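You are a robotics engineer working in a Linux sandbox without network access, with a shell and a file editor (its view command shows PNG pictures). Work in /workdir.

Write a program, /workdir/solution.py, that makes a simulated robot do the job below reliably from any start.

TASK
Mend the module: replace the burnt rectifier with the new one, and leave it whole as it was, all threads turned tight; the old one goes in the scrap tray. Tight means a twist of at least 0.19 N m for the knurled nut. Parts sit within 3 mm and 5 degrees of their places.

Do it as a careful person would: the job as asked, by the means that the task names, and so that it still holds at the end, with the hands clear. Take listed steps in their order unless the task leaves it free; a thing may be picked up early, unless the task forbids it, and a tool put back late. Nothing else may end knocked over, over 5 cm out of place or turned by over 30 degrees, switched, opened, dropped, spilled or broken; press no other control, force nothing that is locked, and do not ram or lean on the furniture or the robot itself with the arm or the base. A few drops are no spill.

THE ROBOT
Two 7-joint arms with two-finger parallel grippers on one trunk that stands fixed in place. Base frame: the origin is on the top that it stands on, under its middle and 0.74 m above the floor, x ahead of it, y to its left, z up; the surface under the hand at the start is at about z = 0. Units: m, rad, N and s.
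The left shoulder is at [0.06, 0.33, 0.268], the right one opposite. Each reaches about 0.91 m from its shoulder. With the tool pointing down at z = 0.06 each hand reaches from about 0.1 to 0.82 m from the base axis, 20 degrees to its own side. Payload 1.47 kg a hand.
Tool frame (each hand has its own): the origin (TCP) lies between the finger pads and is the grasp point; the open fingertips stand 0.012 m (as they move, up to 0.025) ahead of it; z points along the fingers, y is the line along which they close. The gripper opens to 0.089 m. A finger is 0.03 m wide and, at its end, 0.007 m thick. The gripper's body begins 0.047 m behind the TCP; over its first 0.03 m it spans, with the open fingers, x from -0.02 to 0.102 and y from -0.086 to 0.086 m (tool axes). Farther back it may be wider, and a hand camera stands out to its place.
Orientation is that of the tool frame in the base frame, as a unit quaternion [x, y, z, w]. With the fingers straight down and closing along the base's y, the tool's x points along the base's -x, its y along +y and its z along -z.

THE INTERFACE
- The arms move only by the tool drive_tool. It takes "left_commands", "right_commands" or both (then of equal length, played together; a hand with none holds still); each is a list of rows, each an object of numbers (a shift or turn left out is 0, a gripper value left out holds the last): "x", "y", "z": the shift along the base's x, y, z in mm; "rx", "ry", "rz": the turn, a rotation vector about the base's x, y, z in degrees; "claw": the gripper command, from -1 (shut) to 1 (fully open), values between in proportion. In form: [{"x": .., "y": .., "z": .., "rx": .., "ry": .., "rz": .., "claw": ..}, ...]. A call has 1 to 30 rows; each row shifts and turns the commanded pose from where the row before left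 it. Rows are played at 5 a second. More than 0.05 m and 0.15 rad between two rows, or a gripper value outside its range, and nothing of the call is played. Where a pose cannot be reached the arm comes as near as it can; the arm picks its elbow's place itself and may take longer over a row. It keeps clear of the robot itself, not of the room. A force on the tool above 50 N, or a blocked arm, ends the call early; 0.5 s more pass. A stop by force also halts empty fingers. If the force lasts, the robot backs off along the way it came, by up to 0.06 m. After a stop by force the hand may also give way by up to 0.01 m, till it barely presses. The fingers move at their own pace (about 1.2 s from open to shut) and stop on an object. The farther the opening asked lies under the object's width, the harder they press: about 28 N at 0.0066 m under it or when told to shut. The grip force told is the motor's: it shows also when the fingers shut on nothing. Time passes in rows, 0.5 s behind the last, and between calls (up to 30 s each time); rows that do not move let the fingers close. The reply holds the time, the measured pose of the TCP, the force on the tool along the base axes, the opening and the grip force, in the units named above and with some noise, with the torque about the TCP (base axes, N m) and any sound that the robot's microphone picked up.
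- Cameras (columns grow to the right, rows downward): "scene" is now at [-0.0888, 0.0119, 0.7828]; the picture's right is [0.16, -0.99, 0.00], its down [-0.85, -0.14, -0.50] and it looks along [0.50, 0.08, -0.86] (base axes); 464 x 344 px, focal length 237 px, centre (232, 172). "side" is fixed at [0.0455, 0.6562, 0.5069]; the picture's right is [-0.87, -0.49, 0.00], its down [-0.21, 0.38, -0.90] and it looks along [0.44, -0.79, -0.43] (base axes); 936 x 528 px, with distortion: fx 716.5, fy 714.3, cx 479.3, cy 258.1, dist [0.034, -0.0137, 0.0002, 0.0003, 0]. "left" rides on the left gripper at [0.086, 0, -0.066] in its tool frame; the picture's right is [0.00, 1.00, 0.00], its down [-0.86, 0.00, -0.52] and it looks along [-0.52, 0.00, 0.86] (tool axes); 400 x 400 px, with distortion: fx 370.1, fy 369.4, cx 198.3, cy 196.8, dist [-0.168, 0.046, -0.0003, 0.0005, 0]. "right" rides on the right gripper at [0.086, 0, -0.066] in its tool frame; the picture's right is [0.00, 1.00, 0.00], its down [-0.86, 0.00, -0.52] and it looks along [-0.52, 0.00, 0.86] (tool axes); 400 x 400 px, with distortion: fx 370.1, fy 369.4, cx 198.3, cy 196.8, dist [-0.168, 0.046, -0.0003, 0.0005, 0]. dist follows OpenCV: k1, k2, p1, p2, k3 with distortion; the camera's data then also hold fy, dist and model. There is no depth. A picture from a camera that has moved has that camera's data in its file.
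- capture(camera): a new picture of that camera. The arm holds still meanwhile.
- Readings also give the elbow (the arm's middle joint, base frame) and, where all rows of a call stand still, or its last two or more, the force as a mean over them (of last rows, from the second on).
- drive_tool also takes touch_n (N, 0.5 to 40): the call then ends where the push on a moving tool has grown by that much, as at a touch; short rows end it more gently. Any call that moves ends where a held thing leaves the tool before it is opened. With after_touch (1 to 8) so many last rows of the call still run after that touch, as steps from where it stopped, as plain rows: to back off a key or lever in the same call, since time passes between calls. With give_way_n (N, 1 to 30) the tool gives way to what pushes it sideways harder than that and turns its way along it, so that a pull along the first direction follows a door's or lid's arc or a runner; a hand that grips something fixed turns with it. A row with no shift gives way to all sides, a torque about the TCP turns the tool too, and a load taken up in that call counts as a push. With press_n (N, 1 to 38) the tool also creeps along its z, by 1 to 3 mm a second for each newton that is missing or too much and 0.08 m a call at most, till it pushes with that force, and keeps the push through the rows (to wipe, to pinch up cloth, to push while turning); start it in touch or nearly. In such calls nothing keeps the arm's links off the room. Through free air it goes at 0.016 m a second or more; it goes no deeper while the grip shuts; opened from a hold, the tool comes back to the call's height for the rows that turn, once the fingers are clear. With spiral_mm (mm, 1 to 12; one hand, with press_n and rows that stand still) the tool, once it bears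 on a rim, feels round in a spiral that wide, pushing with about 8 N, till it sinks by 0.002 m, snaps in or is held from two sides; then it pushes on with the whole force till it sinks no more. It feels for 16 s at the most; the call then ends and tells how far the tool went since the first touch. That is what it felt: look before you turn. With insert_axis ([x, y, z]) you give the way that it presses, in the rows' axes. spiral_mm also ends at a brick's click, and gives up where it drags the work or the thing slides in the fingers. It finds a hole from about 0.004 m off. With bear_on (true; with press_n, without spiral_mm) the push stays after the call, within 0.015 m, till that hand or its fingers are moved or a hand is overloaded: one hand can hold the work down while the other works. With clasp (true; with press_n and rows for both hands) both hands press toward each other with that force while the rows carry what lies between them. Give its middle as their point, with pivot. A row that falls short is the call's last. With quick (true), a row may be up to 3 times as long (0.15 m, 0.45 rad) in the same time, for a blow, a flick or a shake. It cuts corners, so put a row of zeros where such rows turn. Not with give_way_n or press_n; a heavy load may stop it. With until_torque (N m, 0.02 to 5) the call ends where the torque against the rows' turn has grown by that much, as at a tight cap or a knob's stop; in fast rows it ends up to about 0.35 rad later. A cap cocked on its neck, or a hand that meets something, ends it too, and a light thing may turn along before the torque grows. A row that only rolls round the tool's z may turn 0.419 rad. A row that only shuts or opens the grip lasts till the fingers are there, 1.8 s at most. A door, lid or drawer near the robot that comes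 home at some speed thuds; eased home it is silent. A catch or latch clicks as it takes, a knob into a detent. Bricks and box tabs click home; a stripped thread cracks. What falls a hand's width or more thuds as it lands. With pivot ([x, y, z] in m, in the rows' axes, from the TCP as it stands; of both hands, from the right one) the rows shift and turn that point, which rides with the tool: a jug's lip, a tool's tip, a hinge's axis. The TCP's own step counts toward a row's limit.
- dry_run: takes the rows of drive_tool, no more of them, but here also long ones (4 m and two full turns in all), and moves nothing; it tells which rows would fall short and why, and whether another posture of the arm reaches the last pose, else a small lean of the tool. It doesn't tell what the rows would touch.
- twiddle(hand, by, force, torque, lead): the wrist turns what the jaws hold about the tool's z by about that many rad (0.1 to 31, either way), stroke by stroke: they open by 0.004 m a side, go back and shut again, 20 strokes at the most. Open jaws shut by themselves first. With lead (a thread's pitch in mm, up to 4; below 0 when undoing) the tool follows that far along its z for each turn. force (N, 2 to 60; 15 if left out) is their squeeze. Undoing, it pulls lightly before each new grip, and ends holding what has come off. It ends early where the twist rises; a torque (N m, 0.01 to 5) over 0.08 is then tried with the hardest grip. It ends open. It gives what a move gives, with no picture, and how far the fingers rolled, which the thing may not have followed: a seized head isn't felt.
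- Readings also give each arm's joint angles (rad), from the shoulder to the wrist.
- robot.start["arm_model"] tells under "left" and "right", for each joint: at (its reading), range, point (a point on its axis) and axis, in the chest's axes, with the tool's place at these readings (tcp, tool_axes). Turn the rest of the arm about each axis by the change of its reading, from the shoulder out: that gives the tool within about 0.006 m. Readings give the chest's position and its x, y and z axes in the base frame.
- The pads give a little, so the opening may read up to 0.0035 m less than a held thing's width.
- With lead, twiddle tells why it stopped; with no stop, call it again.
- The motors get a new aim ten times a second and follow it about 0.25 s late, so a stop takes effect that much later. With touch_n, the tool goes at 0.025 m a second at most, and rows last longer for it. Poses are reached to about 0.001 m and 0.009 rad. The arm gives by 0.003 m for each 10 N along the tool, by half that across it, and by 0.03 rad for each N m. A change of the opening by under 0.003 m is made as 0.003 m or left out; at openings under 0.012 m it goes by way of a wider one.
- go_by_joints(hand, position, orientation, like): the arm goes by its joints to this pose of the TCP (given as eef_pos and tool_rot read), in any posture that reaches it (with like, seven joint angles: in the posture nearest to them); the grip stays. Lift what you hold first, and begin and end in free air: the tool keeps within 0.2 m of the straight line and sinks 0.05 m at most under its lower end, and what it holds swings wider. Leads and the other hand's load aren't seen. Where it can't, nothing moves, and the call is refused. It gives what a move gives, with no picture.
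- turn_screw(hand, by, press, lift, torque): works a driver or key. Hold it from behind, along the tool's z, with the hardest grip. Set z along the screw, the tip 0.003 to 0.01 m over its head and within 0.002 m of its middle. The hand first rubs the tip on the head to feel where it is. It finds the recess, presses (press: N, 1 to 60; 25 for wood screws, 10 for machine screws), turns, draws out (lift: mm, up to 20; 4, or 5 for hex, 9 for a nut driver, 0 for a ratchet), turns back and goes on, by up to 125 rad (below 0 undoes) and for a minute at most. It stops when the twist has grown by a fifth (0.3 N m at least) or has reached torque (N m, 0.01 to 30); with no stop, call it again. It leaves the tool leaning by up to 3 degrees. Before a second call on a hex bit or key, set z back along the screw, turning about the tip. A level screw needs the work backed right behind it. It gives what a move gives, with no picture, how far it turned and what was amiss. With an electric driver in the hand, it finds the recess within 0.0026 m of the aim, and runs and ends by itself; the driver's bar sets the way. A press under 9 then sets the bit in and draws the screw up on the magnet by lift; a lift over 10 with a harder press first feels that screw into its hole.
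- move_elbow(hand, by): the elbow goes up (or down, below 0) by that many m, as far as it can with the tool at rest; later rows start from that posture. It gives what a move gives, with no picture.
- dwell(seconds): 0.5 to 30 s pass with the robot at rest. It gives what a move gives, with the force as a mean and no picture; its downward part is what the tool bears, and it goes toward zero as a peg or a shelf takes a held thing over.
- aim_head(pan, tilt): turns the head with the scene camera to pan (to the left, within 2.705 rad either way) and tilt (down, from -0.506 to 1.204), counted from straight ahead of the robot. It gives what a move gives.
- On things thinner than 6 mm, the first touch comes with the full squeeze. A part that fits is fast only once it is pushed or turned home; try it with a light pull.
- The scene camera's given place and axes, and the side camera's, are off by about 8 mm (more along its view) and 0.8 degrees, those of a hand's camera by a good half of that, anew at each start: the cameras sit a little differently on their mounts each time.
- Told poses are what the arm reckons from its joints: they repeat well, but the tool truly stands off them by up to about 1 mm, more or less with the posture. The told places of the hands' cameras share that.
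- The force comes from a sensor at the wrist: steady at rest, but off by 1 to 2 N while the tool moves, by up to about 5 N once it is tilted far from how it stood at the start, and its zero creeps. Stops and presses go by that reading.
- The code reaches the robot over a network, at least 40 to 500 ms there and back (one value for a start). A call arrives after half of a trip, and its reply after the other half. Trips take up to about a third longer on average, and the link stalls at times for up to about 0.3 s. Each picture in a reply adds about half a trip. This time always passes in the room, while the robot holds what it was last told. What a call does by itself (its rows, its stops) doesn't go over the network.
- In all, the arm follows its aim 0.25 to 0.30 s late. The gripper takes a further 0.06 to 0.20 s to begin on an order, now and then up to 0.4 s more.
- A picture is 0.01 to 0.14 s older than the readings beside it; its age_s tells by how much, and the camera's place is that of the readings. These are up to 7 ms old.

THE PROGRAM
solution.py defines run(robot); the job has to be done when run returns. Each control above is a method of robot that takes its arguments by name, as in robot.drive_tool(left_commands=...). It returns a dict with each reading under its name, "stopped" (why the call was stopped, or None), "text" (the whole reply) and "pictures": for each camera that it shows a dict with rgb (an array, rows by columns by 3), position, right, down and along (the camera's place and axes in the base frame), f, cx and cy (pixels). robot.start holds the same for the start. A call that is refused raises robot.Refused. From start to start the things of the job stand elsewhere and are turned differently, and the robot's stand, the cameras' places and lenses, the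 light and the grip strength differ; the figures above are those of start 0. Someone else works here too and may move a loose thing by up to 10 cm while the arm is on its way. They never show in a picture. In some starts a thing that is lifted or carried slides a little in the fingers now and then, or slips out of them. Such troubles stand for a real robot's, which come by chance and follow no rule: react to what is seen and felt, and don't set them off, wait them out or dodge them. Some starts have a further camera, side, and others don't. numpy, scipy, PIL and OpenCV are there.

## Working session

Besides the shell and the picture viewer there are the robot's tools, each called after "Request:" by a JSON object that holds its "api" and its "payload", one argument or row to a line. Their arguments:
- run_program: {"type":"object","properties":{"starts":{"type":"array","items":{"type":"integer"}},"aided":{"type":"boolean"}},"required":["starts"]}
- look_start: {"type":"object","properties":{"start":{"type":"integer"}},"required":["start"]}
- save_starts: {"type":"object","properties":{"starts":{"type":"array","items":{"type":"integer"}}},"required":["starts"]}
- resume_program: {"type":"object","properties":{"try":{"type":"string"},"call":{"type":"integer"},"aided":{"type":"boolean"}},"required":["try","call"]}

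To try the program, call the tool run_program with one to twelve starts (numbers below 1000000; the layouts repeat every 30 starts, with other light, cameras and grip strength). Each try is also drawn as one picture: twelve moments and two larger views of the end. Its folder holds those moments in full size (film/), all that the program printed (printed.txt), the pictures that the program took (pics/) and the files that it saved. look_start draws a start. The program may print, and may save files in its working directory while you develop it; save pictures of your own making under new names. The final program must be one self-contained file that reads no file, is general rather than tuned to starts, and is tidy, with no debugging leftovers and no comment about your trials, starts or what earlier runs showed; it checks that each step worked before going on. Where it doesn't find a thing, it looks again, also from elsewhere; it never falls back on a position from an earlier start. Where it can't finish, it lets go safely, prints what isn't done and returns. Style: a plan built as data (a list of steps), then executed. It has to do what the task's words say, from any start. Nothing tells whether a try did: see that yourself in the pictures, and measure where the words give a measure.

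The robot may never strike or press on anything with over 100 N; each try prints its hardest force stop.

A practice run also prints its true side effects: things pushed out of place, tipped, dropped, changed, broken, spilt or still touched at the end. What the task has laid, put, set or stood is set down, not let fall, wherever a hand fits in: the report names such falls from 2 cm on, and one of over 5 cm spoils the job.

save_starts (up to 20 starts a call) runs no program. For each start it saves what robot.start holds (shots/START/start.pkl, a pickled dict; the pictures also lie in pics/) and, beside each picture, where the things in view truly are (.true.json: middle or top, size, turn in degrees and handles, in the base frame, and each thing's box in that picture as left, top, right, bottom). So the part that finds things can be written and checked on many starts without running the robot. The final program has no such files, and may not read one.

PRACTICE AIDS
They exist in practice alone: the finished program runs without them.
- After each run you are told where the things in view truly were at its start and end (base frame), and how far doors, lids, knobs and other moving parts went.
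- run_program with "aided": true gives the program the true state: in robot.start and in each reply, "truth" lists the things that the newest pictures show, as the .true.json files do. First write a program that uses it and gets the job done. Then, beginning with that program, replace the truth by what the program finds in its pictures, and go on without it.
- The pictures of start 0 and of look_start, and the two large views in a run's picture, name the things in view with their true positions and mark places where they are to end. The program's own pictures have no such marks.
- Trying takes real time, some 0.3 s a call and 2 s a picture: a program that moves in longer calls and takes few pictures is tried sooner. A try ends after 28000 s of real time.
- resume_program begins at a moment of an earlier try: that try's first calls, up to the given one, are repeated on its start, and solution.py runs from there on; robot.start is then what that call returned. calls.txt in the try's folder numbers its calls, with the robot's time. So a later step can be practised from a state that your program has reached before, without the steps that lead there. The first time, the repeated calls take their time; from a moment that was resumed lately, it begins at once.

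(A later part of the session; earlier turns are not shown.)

```bash
cd /workdir && cat src/c_view.py src/d_search.py src/e_edges.py
```

```text
# ---------------------------------------------------------------- pictures

# Each material's colour, relative to the pallet's and in logarithms: the range of its
# brightness, the mean and spread of its redness, the mean and spread of its blueness.
MATERIALS = {
    PALLET: (-0.7, 0.2, 0.00, 0.02, 0.00, 0.025),
    MAT: (-1.1, -0.2, -0.39, 0.07, 0.18, 0.04),
    METAL: (-0.65, 0.6, -0.03, 0.03, 0.14, 0.045),
    TAB: (-1.1, 0.6, -0.03, 0.06, 0.17, 0.05),
    BLACK: (-1.6, -0.85, -0.03, 0.05, 0.12, 0.05),
    BURNT: (-2.0, -0.8, 0.15, 0.08, -0.10, 0.06),
    RED: (-1.3, -0.3, 0.90, 0.25, -0.45, 0.16),
    GREEN: (-1.4, 0.0, -0.80, 0.35, 0.10, 0.10),
    BRASS: (-1.7, -0.3, 0.00, 0.35, -0.72, 0.20),
    NAVY: (-1.6, -0.5, -0.14, 0.05, 0.44, 0.10),
    PAD: (-0.6, 0.4, 0.00, 0.03, 0.10, 0.04),
    TRAY: (-1.5, -0.2, 0.65, 0.25, -0.22, 0.10),
    FINGER: (-1.7, -0.7, -0.02, 0.05, 0.07, 0.05),
}
STRAY = -3.5  # the log density of a colour that no material explains


def likelihoods(rgb, pallet_colour):
    """The log density of each colour under each material, along a new last axis."""
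    low, high, red, red_spread, blue, blue_spread = np.array(
        [MATERIALS[m] for m in range(UNKNOWN)], np.float32).T
    r, g, b = np.moveaxis(np.log((rgb / pallet_colour + 0.08) / 1.08), -1, 0)[..., None]
    light = (r + g + b) / 3
    distance = (((light - np.clip(light, low, high)) / 0.15) ** 2
                + ((r - g - red) / red_spread) ** 2 + ((b - (r + g) / 2 - blue) / blue_spread) ** 2)
    peak = -np.log((high - low + 0.4) * 2 * np.pi * red_spread * blue_spread)
    return np.maximum(peak - 3.5 * np.log1p(distance / 4), STRAY)


def sample(image, pixels):
    """The image at any array of pixel coordinates."""
    flat = pixels.reshape(-1, pixels.shape[-2], 2).astype(np.float32)
    values = cv2.remap(image, flat, None, cv2.INTER_LINEAR, borderMode=cv2.BORDER_REPLICATE)
    return values.reshape(pixels.shape[:-1] + image.shape[2:])


class View:
    """A picture with its camera, and with the fingers that stand in its way."""

    def __init__(self, picture, correction=np.eye(4), hand=()):
        self.rgb = np.asarray(picture["rgb"], np.float32)
        self.smooth = cv2.GaussianBlur(self.rgb, (0, 0), 0.7)
        self.size = np.array(self.rgb.shape[1::-1])
        self.focal = np.array([picture["f"], picture.get("fy", picture["f"])], float)
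        self.middle = np.array([picture["cx"], picture["cy"]], float) - 0.5
        self.distortion = np.array(picture.get("dist", np.zeros(5)), float)
        axes = np.column_stack([picture["right"], picture["down"], picture["along"]])
        told = placed_at(np.eye(4), 1000 * np.asarray(picture["position"]))
        told[:3, :3] = Rotation.from_matrix(axes).as_matrix()
        self.camera = told @ correction
        self.hand = list(hand)
        self.pallet_colour = self.likelihood = self.evidence = self.depth = None

    def pixels_of(self, local):
        """Pixel coordinates of points given in the camera's frame."""
        k1, k2, p1, p2, k3 = map(float, self.distortion)
        depth = np.maximum(local[..., 2], 1.0)
        x, y = local[..., 0] / depth, local[..., 1] / depth
        r2 = np.minimum(x * x + y * y, 4.0)
        radial = 1 + r2 * (k1 + r2 * (k2 + r2 * k3))
        u = x * radial + 2 * p1 * x * y + p2 * (r2 + 2 * x * x)
        v = y * radial + 2 * p2 * x * y + p1 * (r2 + 2 * y * y)
        return np.stack([u, v], axis=-1) * self.focal + self.middle

    def project(self, points):
        return self.pixels_of(carry(inverse(self.camera), points))

    def rays(self, pixels):
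        """Unit directions, in the base frame, of the rays through pixels."""
        ideal = ((pixels - self.middle) / self.focal).reshape(-1, 1, 2)
        flat = cv2.undistortPoints(ideal, np.eye(3), self.distortion).reshape(-1, 2)
        return unit(np.column_stack([flat, np.ones(len(flat))])) @ self.camera[:3, :3].T

    def shows(self, pixels, margin=0.0):
        return np.all((pixels >= margin) & (pixels <= self.size - 1 - margin), axis=-1)

    def index(self, pixels):
        """The row and column of the pixels, for looking them up in a map."""
        column, row = np.moveaxis(np.clip(pixels + 0.5, 0, self.size - 1).astype(int), -1, 0)
        return row, column

    def trace(self, things, pixels):
        """The depth and the material that the model expects at pixels."""
        return cast(things + self.hand, self.camera[:3, 3], self.rays(pixels))

    def balance(self, pixels, earlier=None):
        """Find the pallet's colour among pixels that show mostly pallet and mat."""
        colours = self.smooth[self.index(pixels)] + 1
        colours = colours[::len(colours) // 1500 + 1]
        if len(colours) < 150 and earlier is not None:
            self.pallet_colour = earlier
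        else:
            best = max(colours[::len(colours) // 60 + 1],
                       key=lambda c: likelihoods(colours, c)[:, [PALLET, MAT]].max(axis=1).sum())
            alike = likelihoods(colours, best).argmax(axis=1) == PALLET
            self.pallet_colour = np.median(colours[alike], axis=0)
        self.likelihood = likelihoods(self.smooth, self.pallet_colour)

    def grid(self, step):
        columns, rows = (np.arange(step / 2 - 0.5, n, step) for n in self.size)
        return np.stack(np.meshgrid(columns, rows), axis=-1)

    def expect(self, things, slack=1):
        """Work out, for each pixel and material, how much better that material explains
        it than the known things do. These may be off by slack cells of the grid."""
        grid = self.grid(2)
        depth, expected = (a.reshape(grid.shape[:2]) for a in self.trace(things, grid.reshape(-1, 2)))

        def enlarged(cells):
            return cv2.resize(cells.astype(np.float32), tuple(map(int, self.size)),
                              interpolation=cv2.INTER_NEAREST)

        best = self.likelihood.max(axis=2)
        background = np.maximum(best - 3, STRAY)
        for material in np.unique(expected):
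            near = cv2.dilate(np.uint8(expected == material), np.ones((2 * slack + 1,) * 2))
            density = best - 0.5 if material == UNKNOWN else self.likelihood[..., material]
            background = np.where(enlarged(near) > 0, np.maximum(background, density), background)
        evidence = np.maximum(self.likelihood - background[..., None], -3)
        self.evidence = np.dstack([evidence, np.zeros_like(background)])
        self.evidence[enlarged(expected == FINGER) > 0] = 0
        self.depth = enlarged(np.minimum(depth, 1e4))

    def agreement(self, materials, pixels):
        """How near the materials come to the best one for the pixels: 0, or below."""
        found = self.likelihood[self.index(pixels)]
        chosen = np.broadcast_to(np.minimum(materials, UNKNOWN - 1), found.shape[:-1])
        return np.take_along_axis(found, chosen[..., None], -1)[..., 0] - found.max(axis=-1)


# -------------------------------------------------------- finding by colour

# A thing whose pose is to be found. The spread says how far it may be off, as shifts
# along and turns about the given axes, through the thing's middle.
Free = namedtuple("Free", "shape pose spread axes", defaults=(np.eye(4),))
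FIXED = (0,) * 6


def moved(free, steps):
    """The poses of a free thing after steps that are counted in its spread."""
    pivot = placed_at(free.axes, carry(free.pose, free.shape.centre))
    return pivot @ poses(steps * np.array(free.spread)) @ inverse(pivot) @ free.pose


def weigh(views, shape, frames, count=None, corrections=np.eye(4)):
    """For each pose: the evidence summed over the pixels that the shape would cover,
    and their number. Only count points of its skin are used."""
    points, materials = shape.skin.points[:count], shape.skin.colours[:count]
    share = len(shape.skin.points) / len(points)
    total, area = np.zeros(len(frames)), np.zeros(len(frames))
    for view in views:
        local = inverse(view.camera @ corrections) @ frames
        turns, shifts = local[:, :3, :3], local[:, :3, 3]
        seen = points @ turns.transpose(0, 2, 1) + shifts[:, None]
        toward_eye = -np.einsum("nij,ni->nj", turns, turns @ shape.centre + shifts)
        pixels = view.pixels_of(seen)
        row, column = view.index(pixels)
        weight = (shape.exposure[(toward_eye @ DIRECTIONS.T).argmax(axis=1), :count] * share
                  * (view.focal[0] / np.maximum(seen[..., 2], 30)) ** 2
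                  * (view.shows(pixels) & (length(seen) < view.depth[row, column] + 3)))
        total += (weight * view.evidence[row, column, materials]).sum(axis=1)
        area += weight.sum(axis=1)
    return total, area


def anneal(views, free, mount_spread=FIXED, rounds=12, count=600):
    """Climb to the pose, and the camera's place on its mount, with the most evidence."""
    rng = np.random.default_rng(0)
    mean, scatter = np.zeros(12), np.eye(12)
    for _ in range(rounds):
        steps = rng.multivariate_normal(mean, scatter, 160)
        total, _ = weigh(views, free.shape, moved(free, steps[:, :6]), count,
                         poses(steps[:, 6:] * mount_spread))
        best = steps[np.argsort(10 * length(steps) ** 2 - total)[:20]]
        scatter = 0.4 * scatter + 0.6 * (best - mean).T @ (best - mean) / len(best)
        mean = best.mean(axis=0)
    return moved(free, mean[None, :6])[0], pose(*(mean[6:] * mount_spread))


def strongest(views, shape, frames, keep, apart, count=150):
    """The best few of the poses, each farther than apart from the others at some corner."""
    total = np.concatenate([weigh(views, shape, frames[i:i + 2000], count)[0]
                            for i in range(0, len(frames), 2000)])
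    marks = shape.centre + 0.5 * shape.radius * np.eye(3)
    spots = marks @ frames[:, :3, :3].transpose(0, 2, 1) + frames[:, None, :3, 3]
    chosen = []
    while len(chosen) < keep and total.max() > 0:
        best = total.argmax()
        chosen.append(frames[best])
        total[length(spots - spots[best]).max(axis=1) < apart] = -np.inf
    return chosen


def plan_grid(centre, reach, step):
    """Places on the table, within reach of a centre."""
    line = np.arange(-reach, reach + 1, step)
    offsets = np.array(list(product(line, line)), float)
    return centre[:2] + offsets[length(offsets) <= reach]


def surface(things, places):
    """The highest points of the things over places on the table."""
    origins = np.column_stack([places, np.full(len(places), 1000.0)])
    depth, _ = cast(things, origins, np.tile([0.0, 0.0, -1.0], (len(places), 1)))
    return np.column_stack([places, np.maximum(1000.0 - depth, 0.0)])


def resting(shape, turns, points):
    """Poses of the shape in each of the turns, lying with its middle over each point."""
    frames = np.tile(turns, (len(points), 1, 1, 1))
    middles = turns[:, :3, :3] @ shape.centre
    middles[:, 2] = (turns[:, 2, :3] @ shape.corners.T).min(axis=1)
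    frames[:, :, :3, 3] = points[:, None] - middles
    return frames.reshape(-1, 4, 4)


def novel_spots(views, known, shape, places, count):
    """Points of the bench, best first, at which the shape's colours show unexpectedly."""
    points = surface(known, places)
    materials = np.unique(shape.skin.colours)
    novelty = np.zeros(len(points))
    for view in views:
        pixels = view.project(points + [0, 0, shape.centre[2]])
        size = 0.4 * shape.radius * view.focal[0] / np.median(length(points - view.camera[:3, 3]))
        blurred = cv2.GaussianBlur(np.maximum(view.evidence[..., materials].max(axis=2), 0), (0, 0), size)
        novelty += blurred[view.index(pixels)] * view.shows(pixels)
    spots = []
    while len(spots) < count and novelty.max() > 0.5:
        spots.append(points[novelty.argmax()])
        novelty[length(points - spots[-1]) < 1.2 * shape.radius] = 0
    return spots


def prospect(views, known, shape, rests, spot, keep):
    """Rough poses, best first, in which the shape may lie near a spot."""
    points = surface(known, plan_grid(spot, 0.6 * shape.radius, 0.15 * shape.radius))
    turns = np.array([pose(rz=yaw) @ rest for rest in rests for yaw in range(0, 360, 15)])
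    return strongest(views, shape, resting(shape, turns, points), keep, 0.45 * shape.radius)


# --------------------------------------------------------- fitting by edges

Fit = namedtuple("Fit", "poses correction support")


def visible_edges(view, shape, frame, things):
    """The shape's edge points in sight: in its own frame, as pixels, and their normals."""
    edges, eye = shape.edges, carry(inverse(frame), view.camera[:3, 3])
    front_a = np.einsum("ij,ij->i", edges.normals_a, eye - edges.points) > 0
    front_b = np.einsum("ij,ij->i", edges.normals_b, eye - edges.points) > 0
    keep = np.where(edges.smooth, front_a != front_b, front_a | front_b)
    points, tangents = edges.points[keep], edges.tangents[keep]
    pixels = view.project(carry(frame, points))
    along = view.project(carry(frame, points + 0.1 * tangents)) - pixels
    offset = carry(frame, points) - view.camera[:3, 3]
    depth, _ = cast(things + view.hand, view.camera[:3, 3], unit(offset))
    keep = (view.shows(pixels, 6) & (depth > length(offset) - 0.5) & (length(along) > 0.03)
            & (offset @ view.camera[:3, 2] > 20))
    return points[keep], pixels[keep], unit(along[keep])[:, ::-1] * [1, -1]


def match_edges(view, shape, frame, things, search):
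    """Find the picture's edge near each model edge: (points, pixels, normals, weights)."""
    points, pixels, normals = visible_edges(view, shape, frame, things)
    if not len(points):
        return points, pixels, normals, np.zeros(0)
    step, side = 0.5, 4
    count = int(search / step) + side
    offsets = np.arange(-count, count + 1) * step
    line = pixels[:, None] + offsets[:, None] * normals[:, None]
    tangents = (normals[:, ::-1] * [1, -1])[:, None]
    profile = sum(sample(view.rgb, line + shift * tangents) for shift in (-1, 0, 1)) / 3
    slope = np.zeros(profile.shape[:2])
    slope[:, 2:-2] = length(profile[:, 4:] - profile[:, :-4])
    inner = np.arange(side, 2 * count + 1 - side)
    peak = (slope[:, inner] >= slope[:, inner - 1]) & (slope[:, inner] > slope[:, inner + 1])
    merit = peak * slope[:, inner] ** 2 / (slope[:, inner] ** 2 + 15.0 ** 2)
    expected = []
    for sign in (-1, 1):
        _, colour = view.trace(things, pixels + sign * side * step * normals)
        match = view.agreement(colour[:, None], line[:, inner + sign * side])
        merit = merit * np.where(colour[:, None] == UNKNOWN, 0.7, 1 / (1 + np.exp(-1.0 - match)))
        expected.append(colour)
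    merit[(expected[0] == FINGER) | (expected[1] == FINGER)] = 0
    merit[expected[0] == expected[1]] *= 0.4
    choice = (merit * slope[:, inner] ** 0.3
              * np.exp(-0.5 * (offsets[inner] / search) ** 2)).argmax(axis=1)
    rows, best = np.arange(len(points)), inner[choice]
    before, at, after = slope[rows, best - 1], slope[rows, best], slope[rows, best + 1]
    shift = offsets[best] + step * np.clip(
        0.5 * (after - before) / np.maximum(2 * at - before - after, 1e-6), -1, 1)
    return points, pixels + shift[:, None] * normals, normals, merit[rows, choice]


def fit_edges(views, known, free, searches=(5, 3, 2, 2), mount_spread=FIXED):
    """Move the free things, and if allowed the camera on its mount, onto the edges seen.

    The support tells for each free thing what share of its outline was found.
    """
    sway = 0.25 if len(views) > 1 else 0.0  # how far the arm's own reckoning errs per view
    spread = np.concatenate([np.ravel([f.spread for f in free]), mount_spread,
                             np.tile([sway] * 3 + [0] * 3, len(views))])
    active = np.flatnonzero(spread)
    pivots = [placed_at(f.axes, carry(f.pose, f.shape.centre)) for f in free]
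    cameras = [view.camera for view in views]

    def unpack(state):
        vector = np.zeros(len(spread))
        vector[active] = state * spread[active]
        moves = poses(vector.reshape(-1, 6))
        frames = [p @ m @ inverse(p) @ f.pose for p, m, f in zip(pivots, moves, free)]
        correction = moves[len(free)]
        return frames, correction, [m @ c @ correction
                                    for m, c in zip(moves[len(free) + 1:], cameras)]

    def misses(state, matches):
        frames, _, eyes = unpack(state)
        return np.concatenate([
            np.einsum("ij,ij->i", normals, views[v].pixels_of(
                carry(inverse(eyes[v]) @ frames[t], points)) - pixels)
            for v, t, (points, pixels, normals, _) in matches])

    state = np.zeros(len(active))
    for search in searches:
        frames, _, eyes = unpack(state)
        things = known + [(f.shape, frame) for f, frame in zip(free, frames)]
        for view, eye in zip(views, eyes):
            view.camera = eye
        matches = [(v, t, match_edges(view, free[t].shape, frames[t], things, search))
                   for v, view in enumerate(views) for t in range(len(free))]
        merit = np.concatenate([m[3] for _, _, m in matches])
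        miss = misses(state, matches)
        jacobian = np.column_stack([(misses(state + 1e-3 * e, matches) - miss) / 1e-3
                                    for e in np.eye(len(active))])
        change = np.zeros(len(active))
        for scale in np.geomspace(search / 2, 0.4, 8):
            weight = merit / (1 + ((miss + jacobian @ change) / scale) ** 2)
            change = np.linalg.solve(jacobian.T @ (weight[:, None] * jacobian) + np.eye(len(active)),
                                     -jacobian.T @ (weight * miss) - state)
        state = state + change
    frames, correction, _ = unpack(state)
    for view, camera in zip(views, cameras):
        view.camera = camera
    found = (merit > 0.15) & (np.abs(miss + jacobian @ change) < 1.0)
    owner = np.concatenate([np.full(len(m[3]), t) for _, t, m in matches])
    return Fit(frames, correction,
               [found[owner == t].sum() / ((owner == t).sum() + 10) for t in range(len(free))])
```

```bash
cd /workdir && cat src/f_parts.py src/g_arm.py src/h_hand.py
```

```text
# --------------------------------------------------- the parts and the bench

NUT_NAME, BOARD_NAME, TRAY_NAME = "knurled nut", "link board", "scrap tray"
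OLD_NAME, NEW_NAME = "burnt rectifier", "new rectifier"

# Where the fingers take a part: the height and the width of the faces they close on, how
# far the tips reach past that height, and the turns of the hand that fit those faces.
Pinch = namedtuple("Pinch", "height width depth yaws")
# rests: the ways a part can lie on a flat top, upright first. twins: turns about its own
# axis after which it looks nearly the same. seat: its place on the heat sink.
Part = namedtuple("Part", "shape rests twins pinch seat")

BLOCK_RESTS = [HERE, pose(rx=90), pose(rx=-90), pose(ry=90), pose(ry=-90), pose(rx=180)]
BLOCK_PINCH = Pinch(5.5, 28.6, 3.0, range(0, 360, 90))
PARTS = {
    NUT_NAME: Part(NUT, [HERE, pose(rx=64), pose(rx=180)], (),
                   Pinch(21.5, 26.2, 5.0, range(0, 360, 15)), NUT_SEAT),
    BOARD_NAME: Part(BOARD, [HERE, pose(rx=180)], (180,),
                     Pinch(8.0, 66.0, 4.5, (90, 270)), BOARD_SEAT),
    OLD_NAME: Part(OLD, BLOCK_RESTS, (), BLOCK_PINCH, RECTIFIER_SEAT),
    NEW_NAME: Part(NEW, BLOCK_RESTS, (90, 180, 270), BLOCK_PINCH, RECTIFIER_SEAT),
    TRAY_NAME: Part(SCRAP_TRAY, [HERE], (), None, None),
}
NUT_PITCH, NUT_TRAVEL = 0.8, 5.5  # the thread's lead, and how far it draws the nut down


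class Trouble(Exception):
    """Something did not go as it should."""


class Bench:
    """What is known of where the things are."""

    def __init__(self, station):
        self.station = self.sink = station
        self.where = {}
        self.last_seen = {}

    def things(self, *without):
        """The (shape, pose) of all that is known to stand on the bench."""
        fixed = [(TABLE, HERE), (SLAB, self.station), (LEAFLET, self.station),
                 (NEST, self.station), (SINK, self.sink)]
        loose = [(PARTS[name].shape, frame) for name, frame in self.where.items()]
        left_out = [PARTS[w].shape if w in PARTS else w for w in without]
        return [thing for thing in fixed + loose if thing[0] not in left_out]

    def lose(self, name):
        """Forget a part's pose, so that it is looked for anew."""
        self.last_seen[name] = self.middle(name)
        del self.where[name]

    def shift_module(self, shift):
        """Note that the heat sink, with all that is on its stud, stands a little differently."""
        for name in self.where:
            if self.height_on_stud(name) is not None:
                self.where[name] = shift @ self.where[name]
        self.sink = shift @ self.sink

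    def seat(self, name):
        return self.sink @ PARTS[name].seat

    def middle(self, name):
        return carry(self.where[name], PARTS[name].shape.centre)

    def height_on_stud(self, name):
        """How far a part on the stud is above its seat; None if it is elsewhere."""
        if PARTS[name].seat is None:
            return None
        off = inverse(self.seat(name)) @ self.where[name]
        on_stud = length(off[:2, 3]) < 2.5 and tilt(off) < 8
        return off[2, 3] if on_stud else None

    def is_fitted(self, name):
        height = self.height_on_stud(name)
        if name == NUT_NAME:
            return height is not None and height < NUT_TRAVEL + 2.5
        turn = heading(inverse(self.sink) @ self.where[name])
        return height is not None and height < 1.5 and abs(turn) < 4.5

    def is_in_tray(self, name):
        x, y, z = carry(inverse(self.where[TRAY_NAME]), self.middle(name))
        return abs(x) < 36 and abs(y) < 31 and z < 24

    def is_aside(self, name):
        """Does the part stand upright, off the module and with room around it?"""
        frame = self.where[name]
        room = clearance(self.things(name, TABLE, SLAB), carry(frame, PARTS[name].shape.corners))
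        return tilt(frame) < 5 and room > 12

    def free_places(self, name, count=3):
        """Free places on the pallet for a part: near the module and in easy reach."""
        margin = PARTS[name].shape.radius + 25
        local = np.array([(x, y, 0.0) for x in np.arange(PALLET_X[0] + margin, PALLET_X[1] - margin, 10)
                          for y in np.arange(PALLET_Y[0] + margin, 60, 10)])
        places = carry(self.station, local)
        cost = length(local) + np.maximum(260 - length(places[:, :2]), 0)
        for shape, frame in self.things(name, TABLE, SLAB):
            near = carry(inverse(frame), places + [0, 0, 12])
            cost[shape.distance(near) < margin + 10] = np.inf
        chosen = []
        while len(chosen) < count and np.isfinite(cost.min()):
            chosen.append(places[cost.argmin()])
            cost[length(places - chosen[-1]) < 60] = np.inf
        return chosen


# ------------------------------------------------------------------ the arm

DOWN = pose(ry=180)  # fingers down, closing along the base's y
SHOULDER = {"left": np.array([60.0, 330.0]), "right": np.array([60.0, -330.0])}
ROW_KEYS = ("x", "y", "z", "rx", "ry", "rz")


class Arm:
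    """One arm with its gripper."""

    def __init__(self, robot, hand):
        self.robot, self.hand = robot, hand
        self.note(robot.start)
        self.aim = self.tool

    def note(self, reply):
        self.reply = reply
        self.tool = placed_at(np.eye(4), 1000 * np.array(reply[self.hand + "_eef_pos"]))
        self.tool[:3, :3] = Rotation.from_quat(reply[self.hand + "_tool_rot"]).as_matrix()
        self.opening = 1000 * reply[self.hand + "_gripper_width"]

    def call(self, control, **options):
        """Use a control that leaves the arm at a pose of its own choosing."""
        self.note(getattr(self.robot, control)(hand=self.hand, **options))
        self.aim = self.tool
        return self.reply["stopped"] or ""

    def drive(self, rows, **options):
        """Play rows; tells why they were stopped, if they were."""
        for first in range(0, len(rows), 30):
            commands = {self.hand + "_commands": rows[first:first + 30]}
            self.note(self.robot.drive_tool(**commands, **options))
            if self.reply["stopped"]:
                self.aim = self.tool
                break
        return self.reply["stopped"] or ""

    def bearing(self, frame):
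        offset = frame[..., :2, 3] - SHOULDER[self.hand]
        return np.degrees(np.arctan2(offset[..., 1], offset[..., 0]))

    def twist(self, frame):
        """The wrist's turn from the middle of its range, which ends near 175 either way."""
        return wrapped(heading(frame @ DOWN) - self.bearing(frame) + 180)

    def upright_at(self, position, twist):
        """The pose with the fingers straight down and the wrist at a twist."""
        return pose(*position, rz=self.bearing(pose(*position)) - 180 + twist) @ DOWN

    def path(self, start, end, shift=35.0, turn=8.0):
        """Poses along a straight line, turning the way that the wrist's range allows."""
        yaws = [self.bearing(f) - 180 + self.twist(f) for f in (start, end)]
        if abs(wrapped(yaws[1] - yaws[0])) < 30:
            yaws[1] = yaws[0] + wrapped(yaws[1] - yaws[0])
        leans = [turn_between(pose(rz=y) @ DOWN, f) for y, f in zip(yaws, (start, end))]
        angle = abs(yaws[1] - yaws[0]) + length(leans[1] - leans[0])
        count = int(np.ceil(max(length(end[:3, 3] - start[:3, 3]) / shift, angle / turn, 1)))
        return [pose(*(start[:3, 3] * (1 - s) + end[:3, 3] * s),
                     *(leans[0] * (1 - s) + leans[1] * s))
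                @ pose(rz=yaws[0] * (1 - s) + yaws[1] * s) @ DOWN
                for s in np.linspace(0, 1, count + 1)]

    @staticmethod
    def rows(frames):
        return [dict(zip(ROW_KEYS, map(float, [*(b[:3, 3] - a[:3, 3]), *turn_between(a, b)])))
                for a, b in zip(frames, frames[1:])]

    @staticmethod
    def claw(opening):
        return {"claw": float(np.clip(2 * opening / FULL_OPENING - 1, -1, 1))}

    def reaches(self, *targets):
        """Could the arm go from where it is through all the targets?"""
        frames = [self.aim]
        for target in targets:
            frames += self.path(frames[-1], target, 400, 75)[1:]
        reply = self.robot.dry_run(**{self.hand + "_commands": self.rows(frames)})
        return "every row is in reach" in reply["text"]

    def move(self, *targets, opening=None, shift=35.0, within=1.5):
        """Go through free air by way of the targets."""
        frames = [self.aim]
        for target in targets:
            if length(target[:3, 3] - frames[-1][:3, 3]) + length(turn_between(frames[-1], target)) > 0.01:
                frames += self.path(frames[-1], target, shift)[1:] + [target] * 2
        rows = self.rows(frames) or [{}]
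        if opening is not None:
            rows[0].update(self.claw(opening))
        self.aim = frames[-1]
        stopped = self.drive(rows)
        for _ in range(3):
            miss, turn = length(self.aim[:3, 3] - self.tool[:3, 3]), turn_between(self.tool, self.aim)
            if stopped or (miss < within and length(turn) < 0.8):
                break
            if miss > 12 or length(turn) > 5:
                self.aim = self.tool
                raise Trouble("the arm fell short")
            stopped = self.drive(self.rows([self.tool, self.aim]) + [{}])
        if stopped:
            raise Trouble(f"the arm stopped: {stopped}")

    def feel(self, target, force, shift=1.5):
        """Go slowly toward a pose; tells whether something was touched on the way."""
        rows = self.rows(self.path(self.aim, target, shift, 1.0))
        self.aim = target
        return bool(self.drive(rows, touch_n=force))

    def press(self, force, width):
        """Push down and feel round in a spiral for a way in, then take the push off again."""
        self.drive([{}] * 5, press_n=force, spiral_mm=width, insert_axis=[0, 0, -1])
        self.aim = self.tool

    def set_opening(self, opening):
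        self.drive([self.claw(opening)])


# ------------------------------------------------- the hand and its camera

CAMERA_PLACE, CAMERA_AXIS = np.array([86.0, 0.0, -66.0]), unit(np.array([-0.52, 0.0, 0.86]))
MOUNT_SPREAD = (3, 3, 8, 0.5, 0.5, 0.5)
ANYHOW, FLAT = (3, 3, 3, 12, 12, 12), (4, 4, 0.2, 0, 0, 6)  # how far a guess may be off
ON_STUD, IN_FINGERS = (0.5, 0.5, 4, 1, 1, 3), (3, 0.3, 4, 0.3, 5, 0.3)
FREE_HEIGHT = PALLET_HEIGHT + 32  # above any loose part
TWISTS = range(-135, 136, 15)

Load = namedtuple("Load", "name pose")  # the pose is in the tool's frame
# lead: by how much the evidence for this pose exceeds that for its twins.
Sighting = namedtuple("Sighting", "pose quality support lead")


def recognise(views, known, part, guesses, spread, axes=HERE):
    """Settle the best of some guesses onto the pictures; None if the part is not there."""
    def best_of(frames):
        total, area = weigh(views, part.shape, np.array(frames))
        best = total.argmax()
        return frames[best], total[best] / (area[best] + 50), total[best] - np.delete(total, best)

    def twins(frame):
        return [frame @ pose(rz=turn) for turn in (0, *part.twins)]

    if not guesses:
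        return None
    frame, _, _ = best_of([anneal(views, Free(part.shape, g, spread, axes))[0] for g in guesses])
    frame, _, _ = best_of(twins(frame))
    fit = fit_edges(views, known, [Free(part.shape, frame, np.divide(spread, 2), axes)])
    frame, quality, leads = best_of(twins(fit.poses[0]))
    return Sighting(frame, quality, fit.support[0], leads.min(initial=np.inf))


def convincing(sighting):
    return sighting is not None and sighting.quality > 0.7 and sighting.support > 0.25


def levelled(frame, shape, known):
    """The pose, set exactly upright on what lies under it if it is nearly so."""
    middle = carry(frame, shape.centre)
    flat = resting(shape, pose(rz=heading(frame))[None], surface(known, middle[None, :2]))[0]
    return flat if tilt(frame) < 6 and abs(flat[2, 3] - frame[2, 3]) < 2.5 else frame


class Hand:
    """The working hand: what it carries, where it can go and what its camera sees."""

    def __init__(self, arm, bench):
        self.arm, self.bench = arm, bench
        self.load = None
        self.mount = HERE
        self.pallet_colour = None

    def things(self, *without):
        carried = [] if self.load is None or self.load.name in without else [
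            (PARTS[self.load.name].shape, self.arm.tool @ self.load.pose)]
        return self.bench.things(*without) + carried

    def is_free(self, tool, opening):
        """Would the hand and its load be in free air there?"""
        points = hand_points(round(opening))
        if self.load:
            points = np.vstack([points, carry(self.load.pose, PARTS[self.load.name].shape.hull_points)])
        points = carry(tool, points)
        return points[:, 2].min() > FREE_HEIGHT and clearance(self.bench.things(), points) > 9

    def route(self, target, opening):
        """The two corners of the lowest free way up, across and down to a pose."""
        def above(frame):
            for height in range(0, 300, 4):
                if self.is_free(raised(frame, height), opening):
                    return raised(frame, height)
            raise Trouble("there is no room for the hand")

        ends = above(self.arm.aim), above(target)
        for level in np.arange(min(end[2, 3] for end in ends), 450, 12):
            up, over = (raised(end, max(level - end[2, 3], 0)) for end in ends)
            if all(self.is_free(frame, opening) for frame in self.arm.path(up, over, 12, 6)):
                return up, over
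        raise Trouble("there is no free way for the hand")

    def travel(self, target, opening=None):
        """Go to a pose through free air, and change the opening once clear of things."""
        up, over = self.route(target, max(self.arm.opening, opening or 0))
        if up[2, 3] > self.arm.aim[2, 3] + 1:
            self.arm.move(up, shift=8 if self.load else 25)
        self.arm.move(over, target, opening=opening, shift=25 if self.load else 40)
        if opening is not None and abs(opening - self.arm.opening) > 3:
            self.arm.set_opening(opening)

    def look(self):
        picture = self.arm.robot.capture(camera=self.arm.hand)["pictures"][self.arm.hand]
        view = View(picture, self.mount, [(fingers(self.arm.opening), self.arm.tool)])
        pixels = view.grid(8).reshape(-1, 2)
        _, expected = view.trace(self.things(), pixels)
        view.balance(pixels[expected == PALLET], self.pallet_colour)
        self.pallet_colour = view.pallet_colour
        return view

    def look_at(self, point, distance, twists=TWISTS, pitch=0.0, unlike=()):
        """Take a picture of a point with the nearest twist of the wrist that shows it, from
        a side unlike those of some earlier views. None if the hand cannot get there."""
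        opening = None if self.load else FULL_OPENING
        sides = [unit(view.camera[:3, 3] - point) for view in unlike]
        now = self.arm.twist(self.arm.aim)
        for far, twist in product((distance, distance + 50), sorted(twists, key=lambda t: abs(t - now))):
            tool = self.arm.upright_at(point, twist) @ pose(ry=pitch) @ pose(*-(CAMERA_PLACE + far * CAMERA_AXIS))
            eye = carry(tool, CAMERA_PLACE)
            side = unit(eye - point)
            if (all(side @ other < np.cos(np.radians(38)) for other in sides)
                    and cast(self.bench.things(), eye, -side[None])[0][0] > far - 30
                    and self.is_free(tool, opening or self.arm.opening) and self.arm.reaches(tool)):
                self.travel(tool, opening)
                return self.look()
        return None

    def survey(self, name, views, known, centre, reach, keep):
        """Rough poses of a part in views that cover a round patch of the bench."""
        part = PARTS[name]
        for view in views:
            view.expect(known)
        spots = novel_spots(views, known, part.shape, plan_grid(centre, reach, 5), keep)
        return [prospect(views, known, part.shape, part.rests, spot, 5) for spot in spots]

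    def examine(self, name, point):
        """Look closely at a point from several sides; tells whether the part is there."""
        part, known, views = PARTS[name], self.things(name), []
        for _ in range(3):
            view = self.look_at(point, 120 + 2.5 * part.shape.radius, unlike=views)
            if view is None:
                break
            views.append(view)
            if len(views) < 2:
                continue
            guesses = sum(self.survey(name, views, known, point, 30, 2), [])
            if part.seat is not None and length(point[:2] - self.bench.sink[:2, 3]) < 20:
                guesses += [raised(self.bench.seat(name), height) for height in (0, 5, 11)]
            seen = recognise(views, known, part, guesses, ANYHOW if part.pinch else FLAT)
            if convincing(seen) and seen.lead > 250:
                self.bench.where[name] = levelled(seen.pose, part.shape, known)
                return True
        return False

    def locate(self, name):
        """Find a part: first round where it was last seen, then all round the module."""
        near = self.bench.last_seen.get(name, self.bench.sink[:3, 3])
        shape, known = PARTS[name].shape, self.things(name)
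        ring = [carry(self.bench.station @ pose(rz=a), [200, 0, 0]) for a in (0, -90, 180, -45, -135)]
        sides = (range(-135, 0, 15), range(15, 136, 15))
        for centre, twists in [(near, s) for s in sides] + [(c, s) for s in sides for c in ring]:
            view = self.look_at(np.array([*centre[:2], PALLET_HEIGHT]), 400, twists, pitch=18)
            if view is None:
                continue
            guesses = np.array([g[0] for g in self.survey(name, [view], known, centre, 300, 8) if g])
            if not len(guesses):
                continue
            total, area = weigh([view], shape, guesses)
            for best in np.argsort(-total)[:2]:
                if total[best] > 0.9 * area[best] and self.examine(name, carry(guesses[best], shape.centre)):
                    return
        raise Trouble(f"the {name} is nowhere to be seen")

    def confirm(self, name):
        """Check from here that a part is where it is thought to be, and note its exact pose.
        If it is not, look for it. Tells whether it was where it was thought to be."""
        part, known, thought = PARTS[name], self.things(name), self.bench.where[name]
        on_stud = self.bench.height_on_stud(name) is not None
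        view = self.look()
        view.expect(known)
        seen = recognise([view], known, part, [thought], ON_STUD if on_stud else FLAT)
        if convincing(seen) and length(carry(seen.pose, part.shape.centre) - self.bench.middle(name)) < 6:
            turn = wrapped(heading(seen.pose @ inverse(thought)))
            if name == NUT_NAME and tilt(thought) < 8:
                self.bench.where[name] = placed_at(thought, seen.pose[:3, 3])
                return True
            if abs(turn) < 8:
                self.bench.where[name] = seen.pose
                return True
        self.bench.lose(name)
        if not self.examine(name, self.bench.last_seen[name]):
            self.locate(name)
        return False
```

```bash
cd /workdir && cat src/i_job.py
```

```text
# ------------------------------------------------------------------ the job

ASIDE, IN_TRAY, FITTED, TURNED_UP = "aside", "in the tray", "fitted", "turned up"
HOVER = pose(z=-45)  # from a grip back along the fingers, to where the camera sees the part
TIGHT = 0.3  # N m; the task asks for 0.19

# grip: the tool's pose in the part's frame. target: the part's pose where it is put.
Move = namedtuple("Move", "grip opening goal target")


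@cache
def grips_of(name):
    """All ways to take a part: the tool's poses in its frame, the openings and the costs."""
    pinch, rows = PARTS[name].pinch, []
    for yaw, lean, offset, depth, gap in product(pinch.yaws, range(-180, 180, 10),
                                                 (0, -6, 6, -12, 12), (1.0, 0.4), (7.0, 3.5)):
        tips = depth * pinch.depth - reach_of_tips(pinch.width)
        rows.append([0, 0, pinch.height, 0, 0, yaw, 0, 0, 0, 0, lean, 0, offset, 0, tips, 0, 0, 0,
                     pinch.width + 2 * gap, abs(offset) / 3 + 4 * (1 - depth) + (7 - gap) / 2])
    rows = np.array(rows)
    frames = poses(rows[:, :6]) @ DOWN @ poses(rows[:, 6:12]) @ poses(rows[:, 12:18])
    return frames, rows[:, 18], rows[:, 19]


class Job:
    """The actions that the plan is made of. Each one starts from whatever state it meets."""

    def __init__(self, robot):
        self.robot = robot
        self.arm = Arm(robot, "right")
        self.bench = self.hand = None

    # ---- finding the work

    def park_left_arm(self):
        left = Arm(self.robot, "left")
        left.move(pose(270, 430, 330, rz=-20) @ DOWN)

    def station_guesses(self):
        """Likely poses of the station, from the head's camera turned ever further aside."""
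        places = plan_grid(np.array([380.0, 0.0]), 320, 20)
        points = np.column_stack([places, np.full(len(places), PALLET_HEIGHT)])
        frames = np.array([pose(*p, rz=yaw) for p in points for yaw in range(0, 360, 10)])
        for pan in (0.0, 0.5, -0.5):
            self.robot.aim_head(pan=pan, tilt=1.15)
            view = View(self.robot.capture(camera="scene")["pictures"]["scene"])
            pixels = view.project(points)
            view.balance(pixels[view.shows(pixels)])
            view.expect([(TABLE, HERE)])
            guesses = [anneal([view], Free(STATION, guess, (15, 15, 0, 0, 0, 6)), count=1500)[0]
                       for guess in strongest([view], STATION, frames, 3, 100, 400)]
            if guesses:
                yield guesses[weigh([view], STATION, np.array(guesses))[0].argmax()]

    def find_module(self):
        for station in self.station_guesses():
            self.bench = Bench(station)
            self.hand = Hand(self.arm, self.bench)
            if self.measure_module():
                return
        raise Trouble("the module is nowhere to be seen")

    def assume_whole(self, station):
        self.bench.station = self.bench.sink = station
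        self.bench.where = {name: self.bench.seat(name) for name in (OLD_NAME, BOARD_NAME, NUT_NAME)}

    def measure_module(self):
        """Look at the module from all sides. That gives its pose, and also how the camera
        sits on the hand. Tells whether the module was there."""
        bench, hand = self.bench, self.hand
        module = (NEST, SINK, OLD_NAME, BOARD_NAME, NUT_NAME)
        self.assume_whole(bench.station)
        first = hand.look_at(carry(bench.sink, [0, 0, 55]), 260, range(90, 136, 15))
        if first is None:
            return False
        first.expect(bench.things(*module), slack=8)
        frames = np.array([placed_at(pose(rz=turn) @ bench.station, [*place, PALLET_HEIGHT])
                           for place in plan_grid(bench.station[:3, 3], 70, 6)
                           for turn in range(-12, 13, 4)])
        found = strongest([first], MODULE, frames, 1, 0, 400)
        if not found:
            return False
        self.assume_whole(found[0])
        views = [first] + [hand.look_at(carry(bench.sink, [0, 0, 55]), 180, [twist, 0.8 * twist], pitch)
                           for twist, pitch in ((135, 0), (45, 20), (-45, 0), (-135, -10))]
        views = [view for view in views if view is not None]
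        for view in views:
            view.expect(bench.things(*module), slack=4)
        station, mount = anneal(views, Free(MODULE, bench.station, (5, 5, 0, 0, 0, 3)), MOUNT_SPREAD, 15)
        self.assume_whole(station)
        for view in views:
            view.camera = view.camera @ mount
        slight = (1, 1, 0.3, 0, 0, 1)
        fit = fit_edges(views, bench.things(NEST, SINK, BOARD_NAME, NUT_NAME),
                        [Free(NEST, station, slight), Free(SINK, station, slight),
                         Free(BOARD, bench.where[BOARD_NAME], (1, 1, 0.3, 0, 0, 3)),
                         Free(NUT, bench.where[NUT_NAME], (1, 1, 0.3, 0, 0, 0))],
                        (8, 5, 3, 2, 2), MOUNT_SPREAD)
        hand.mount = mount @ fit.correction
        bench.station, bench.sink, bench.where[BOARD_NAME], bench.where[NUT_NAME] = fit.poses
        bench.where[OLD_NAME] = bench.seat(OLD_NAME)
        return len(views) >= 4 and min(fit.support) > 0.3

    def find(self, name):
        """Make sure that a part is either held or known to lie somewhere."""
        if name not in self.bench.where and not self.holds(name):
            self.hand.locate(name)

    def holds(self, name):
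        return self.hand.load is not None and self.hand.load.name == name

    # ---- choosing how to move a part

    def targets(self, name, goal):
        """The poses in which a part may be put for a goal, and what each one costs."""
        part, bench = PARTS[name], self.bench
        if goal == FITTED:
            seat = bench.seat(name)
            if name == NUT_NAME:
                return [(seat @ pose(z=NUT_TRAVEL, rz=yaw), 0) for yaw in range(0, 360, 30)]
            if name == BOARD_NAME:  # its slots have to meet the rectifier's tabs
                seat = seat @ pose(rz=heading(inverse(bench.sink) @ bench.where[NEW_NAME]))
            return [(seat, 0)]
        if goal == IN_TRAY:
            places, rests = [carry(bench.where[TRAY_NAME], [0, 0, 4])], part.rests
        else:
            places, rests = bench.free_places(name), part.rests[:1]
            if goal == TURNED_UP:
                rests = [rest for rest in part.rests if tilt(rest) < tilt(self.pose_of(name)) - 45]
        turns = np.array([pose(rz=yaw) @ rest for rest in rests for yaw in range(0, 360, 20)])
        return [(frame, rank) for rank, place in enumerate(places) if rests
                for frame in resting(part.shape, turns, place[None])]

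    def pose_of(self, name):
        return self.arm.tool @ self.hand.load.pose if self.holds(name) else self.bench.where[name]

    def has_room(self, name, tool, opening):
        """Can the hand come to a pose along its fingers and close there, touching only the part?"""
        things, width = self.bench.things(name), PARTS[name].pinch.width
        return all(clearance(things, carry(tool @ pose(z=-back), hand_points(round(gap)))) > least
                   for back, gap, least in [(0, width, 1.2), (0, opening, 1.2), (4, opening, 2.2),
                                            (15, opening, 2.2), (30, opening, 2.2), (45, opening, 4)])

    def choose(self, name, goal):
        """The easiest grip and target that have room and are in reach; None if there are none."""
        arm, width, held = self.arm, PARTS[name].pinch.width, self.holds(name)
        grips, openings, costs = ((inverse(self.hand.load.pose)[None], np.array([width]), np.zeros(1))
                                  if held else grips_of(name))
        takes = self.pose_of(name) @ grips
        slants = np.degrees(np.arcsin(np.minimum(np.abs(takes[:, 2, 1]), 1)))
        costs = costs + tilt(takes @ DOWN) / 12 + slants / 6 + (arm.twist(takes) / 130) ** 4
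        fit = np.flatnonzero(held | (tilt(takes @ DOWN) < 65) & (slants < 40) & (np.abs(arm.twist(takes)) < 155))
        options = []
        for target, cost in self.targets(name, goal):
            puts = target @ grips[fit]
            lean, twist = tilt(puts @ DOWN), arm.twist(puts)
            total = (costs[fit] + cost + lean / 12 + np.abs(puts[:, 2, 1]) * 20 + (twist / 130) ** 4
                     + np.abs(twist - arm.twist(takes[fit])) / 120)
            good = (lean < 65) & (np.abs(twist) < 155)
            if goal == FITTED:
                good &= (lean < (12 if held else 3)) & (np.abs(inverse(grips[fit])[:, 0, 3]) < 9)
            options += [(t, g, target) for t, g in zip(total[good], fit[good])]
        can_take = cache(lambda g: held or self.has_room(name, takes[g], openings[g])
                         and arm.reaches(takes[g] @ HOVER, takes[g]))
        trials = 0
        for _, g, target in sorted(options, key=lambda option: option[0]):
            if not can_take(g):
                continue
            put = target @ grips[g]
            if self.has_room(name, put, width + 8) and arm.reaches(put @ HOVER, put):
                return Move(grips[g], openings[g], goal, target)
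            trials += 1
            if trials > 1500:
                break
        return None

    # ---- moving a part

    def straddle(self, name, grip, opening):
        """Bring the open fingers round a part, after a last look that it is still there."""
        self.hand.travel(self.bench.where[name] @ grip @ HOVER, opening)
        if not self.hand.confirm(name):
            raise Trouble(f"the {name} had moved")
        tool = self.bench.where[name] @ grip
        self.arm.move(tool @ pose(z=-32), within=0.8)
        if self.arm.feel(tool, 5, shift=3):
            self.arm.move(self.arm.tool @ HOVER)
            self.bench.lose(name)
            raise Trouble(f"the fingers met something on their way to the {name}")

    def take(self, name, move):
        self.straddle(name, move.grip, move.opening)
        self.arm.set_opening(0)
        if abs(self.arm.opening - PARTS[name].pinch.width) > 4:
            self.arm.set_opening(move.opening)
            self.arm.move(self.arm.tool @ HOVER)
            self.bench.lose(name)
            raise Trouble(f"the fingers did not close on the {name} as they should")
        self.hand.load = Load(name, inverse(move.grip))
        del self.bench.where[name]

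    def check_load(self, view):
        """Measure how the load sits in the fingers now."""
        name, held = self.hand.load
        tool, known = self.arm.tool, self.hand.things(name)
        view.expect(known)
        seen = recognise([view], known, PARTS[name], [tool @ held], IN_FINGERS, tool)
        if not convincing(seen) or length(turn_between(tool @ held, seen.pose)) > 45:
            self.let_go()
            raise Trouble(f"the {name} did not sit in the fingers as it should")
        self.hand.load = Load(name, inverse(tool) @ seen.pose)

    def tool_for(self, target):
        return target @ inverse(self.hand.load.pose)

    def set_down(self, move):
        name = self.hand.load.name
        self.hand.travel(raised(self.tool_for(move.target), 34))
        self.check_load(self.hand.look())
        if move.goal == IN_TRAY and not self.hand.confirm(TRAY_NAME):
            raise Trouble("the tray had moved")
        tool = self.tool_for(move.target)
        if not self.has_room(name, tool, self.arm.opening + 8):
            raise Trouble(f"the {name} has shifted in the fingers")
        self.arm.move(raised(tool, 30))
        if not self.arm.feel(raised(tool, 5), 4, shift=4):
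            self.arm.feel(raised(tool, -4), 3, shift=1)
        self.release(move.target[2, 3])

    def set_on_stud(self, move):
        name, bench, arm = self.hand.load.name, self.bench, self.arm
        to_top = carry(bench.sink, [0, 0, STUD_TOP])[2] - move.target[2, 3]
        self.hand.travel(raised(self.tool_for(move.target), to_top + 12))
        view = self.hand.look()
        self.check_load(view)
        fit = fit_edges([view], self.hand.things(SINK), [Free(SINK, bench.sink, (1, 1, 0, 0, 0, 0.7))])
        shift = fit.poses[0] @ inverse(bench.sink) if fit.support[0] > 0.3 else HERE
        bench.shift_module(shift)
        tool = self.tool_for(shift @ move.target)
        if tilt(tool @ DOWN) > 12 or not self.has_room(name, tool, arm.opening + 8):
            raise Trouble(f"the {name} has shifted in the fingers")
        arm.move(raised(tool, to_top + 4), within=0.4)
        arm.feel(raised(tool, -2), 4)
        for width in (2, 2, 3.5):
            self.check_grip()
            if arm.tool[2, 3] < tool[2, 3] + 1.5:
                break
            arm.press(8, width)
        if arm.tool[2, 3] > tool[2, 3] + to_top - 2.5:
            raise Trouble(f"the {name} did not go over the stud")
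        self.release()

    def release(self, height=None):
        """Open the fingers, draw back, and see where the load has come to stand."""
        self.check_grip()
        name, held = self.hand.load
        frame = self.arm.tool @ held
        if height is not None:
            frame[2, 3] = height
        self.arm.set_opening(PARTS[name].pinch.width + 8)
        self.hand.load, self.bench.where[name] = None, frame
        self.arm.move(self.arm.tool @ HOVER, shift=10)
        self.hand.confirm(name)

    def check_grip(self):
        """Notice a load that has slipped out."""
        if self.hand.load and self.arm.opening < 4:
            name, held = self.hand.load
            self.hand.load = None
            self.bench.last_seen[name] = (self.arm.tool @ held)[:3, 3]
            raise Trouble(f"the {name} slipped out of the fingers")

    def let_go(self):
        """Set the load down on a free place by touch alone, however it sits in the fingers."""
        name = self.hand.load.name
        place = self.bench.free_places(name)[0]
        twist = np.clip(self.arm.twist(self.arm.aim), -135, 135)
        tool = self.arm.upright_at(place + [0, 0, reach_of_tips(self.arm.opening)], twist)
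        self.hand.travel(raised(tool, 2 * PARTS[name].shape.radius))
        self.arm.feel(tool, 4, shift=2)
        self.arm.set_opening(min(self.arm.opening + 20, FULL_OPENING))
        self.hand.load, self.bench.last_seen[name] = None, place
        self.arm.move(self.arm.tool @ HOVER, shift=10)

    def bring(self, name, goal):
        """Move a part to its goal, by way of the pallet if no one grip serves for that."""
        arrived = {ASIDE: self.bench.is_aside, IN_TRAY: self.bench.is_in_tray,
                   FITTED: self.bench.is_fitted}[goal]
        for _ in range(5):
            self.find(name)
            if goal == IN_TRAY:
                self.find(TRAY_NAME)
            if not self.holds(name) and arrived(name):
                return
            move = self.choose(name, goal) or self.choose(name, ASIDE) or self.choose(name, TURNED_UP)
            if move is None:
                if self.holds(name):
                    self.let_go()
                else:
                    self.bench.lose(name)
                raise Trouble(f"no grip on the {name} has room")
            if not self.holds(name):
                self.take(name, move)
            if move.goal == FITTED:
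                self.set_on_stud(move)
            else:
                self.set_down(move)
        raise Trouble(f"the {name} does not stay {goal}")

    # ---- the nut's thread

    def straddle_nut(self):
        """Open fingers round the nut, with the wrist in the middle of its range."""
        pinch, nut = PARTS[NUT_NAME].pinch, self.bench.where[NUT_NAME]
        height = pinch.height - pinch.depth + reach_of_tips(pinch.width)
        grip = inverse(nut) @ self.arm.upright_at(nut[:3, 3] + [0, 0, height], 0)
        self.straddle(NUT_NAME, grip, pinch.width + 12)
        return grip

    def twiddle(self, until, **options):
        """Turn the nut stroke by stroke; tells whether that ended with the words awaited."""
        for _ in range(5):
            stopped = self.arm.call("twiddle", **options)
            if stopped:
                return until in stopped
        return False

    def leave_nut(self):
        """Let go of the nut on the stud, and see how high it stands."""
        pinch, bench = PARTS[NUT_NAME].pinch, self.bench
        tips = self.arm.tool[2, 3] - reach_of_tips(pinch.width)
        bench.where[NUT_NAME][2, 3] = tips - pinch.height + pinch.depth
        self.arm.set_opening(pinch.width + 12)
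        self.arm.move(self.arm.tool @ HOVER, shift=10)
        self.hand.confirm(NUT_NAME)

    def undo_nut(self):
        self.find(NUT_NAME)
        if self.holds(NUT_NAME) or not self.bench.is_fitted(NUT_NAME):
            return
        grip = self.straddle_nut()
        if not self.twiddle("come off", by=-31, force=30, lead=-NUT_PITCH):
            self.leave_nut()
            raise Trouble("the nut has not come off")
        self.hand.load = Load(NUT_NAME, inverse(grip))
        del self.bench.where[NUT_NAME]

    def tighten_nut(self):
        self.bring(NUT_NAME, FITTED)
        self.straddle_nut()
        tight = self.twiddle("rose to the torque", by=31, force=20, lead=NUT_PITCH, torque=TIGHT)
        self.leave_nut()
        height = self.bench.height_on_stud(NUT_NAME)
        if not tight or height is None or height > 1.5:
            raise Trouble("the nut is not yet down and tight")

    # ---- the end

    def inspect(self):
        for name, arrived in ((BOARD_NAME, self.bench.is_fitted), (OLD_NAME, self.bench.is_in_tray)):
            self.find(name)
            if self.hand.look_at(self.bench.middle(name), 180):
                self.hand.confirm(name)
            if not arrived(name):
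                raise Trouble(f"the {name} is not in its place")

    def withdraw(self):
        """Leave the hand empty and well above the work."""
        if self.hand is None:
            return
        if self.hand.load:
            self.let_go()
        self.hand.travel(self.arm.upright_at([320, -200, 300], 90), FULL_OPENING)

    def recover(self):
        """After a trouble: find out whether the hand still holds its load."""
        try:
            if self.hand:
                self.check_grip()
        except Trouble as trouble:
            print(f"  {trouble}")


Step = namedtuple("Step", "words action arguments", defaults=((),))
PLAN = [
    Step("move the left arm out of the way", Job.park_left_arm),
    Step("find the module", Job.find_module),
    Step("find the scrap tray", Job.find, (TRAY_NAME,)),
    Step("find the new rectifier", Job.find, (NEW_NAME,)),
    Step("undo the nut", Job.undo_nut),
    Step("set the nut aside", Job.bring, (NUT_NAME, ASIDE)),
    Step("set the link board aside", Job.bring, (BOARD_NAME, ASIDE)),
    Step("put the burnt rectifier in the scrap tray", Job.bring, (OLD_NAME, IN_TRAY)),
    Step("fit the new rectifier, red corner to red dot", Job.bring, (NEW_NAME, FITTED)),
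    Step("fit the link board", Job.bring, (BOARD_NAME, FITTED)),
    Step("set the nut on the stud", Job.bring, (NUT_NAME, FITTED)),
    Step("tighten the nut", Job.tighten_nut),
    Step("look the work over", Job.inspect),
]
ATTEMPTS = 6


def carry_out(job, step):
    """Do a step, trying again after each trouble; tells whether it was done."""
    for _ in range(ATTEMPTS):
        try:
            step.action(job, *step.arguments)
            return True
        except (Trouble, job.robot.Refused) as trouble:
            print(f"{step.words}: {trouble}")
            job.recover()
    return False


def run(robot):
    job = Job(robot)
    remaining = list(PLAN)
    while remaining and carry_out(job, remaining[0]):
        remaining.pop(0)
    last = Step("take the hand clear", Job.withdraw)
    if not carry_out(job, last):
        remaining.append(last)
    print("Not done: " + "; ".join(step.words for step in remaining) if remaining
          else "The module is mended.")
```

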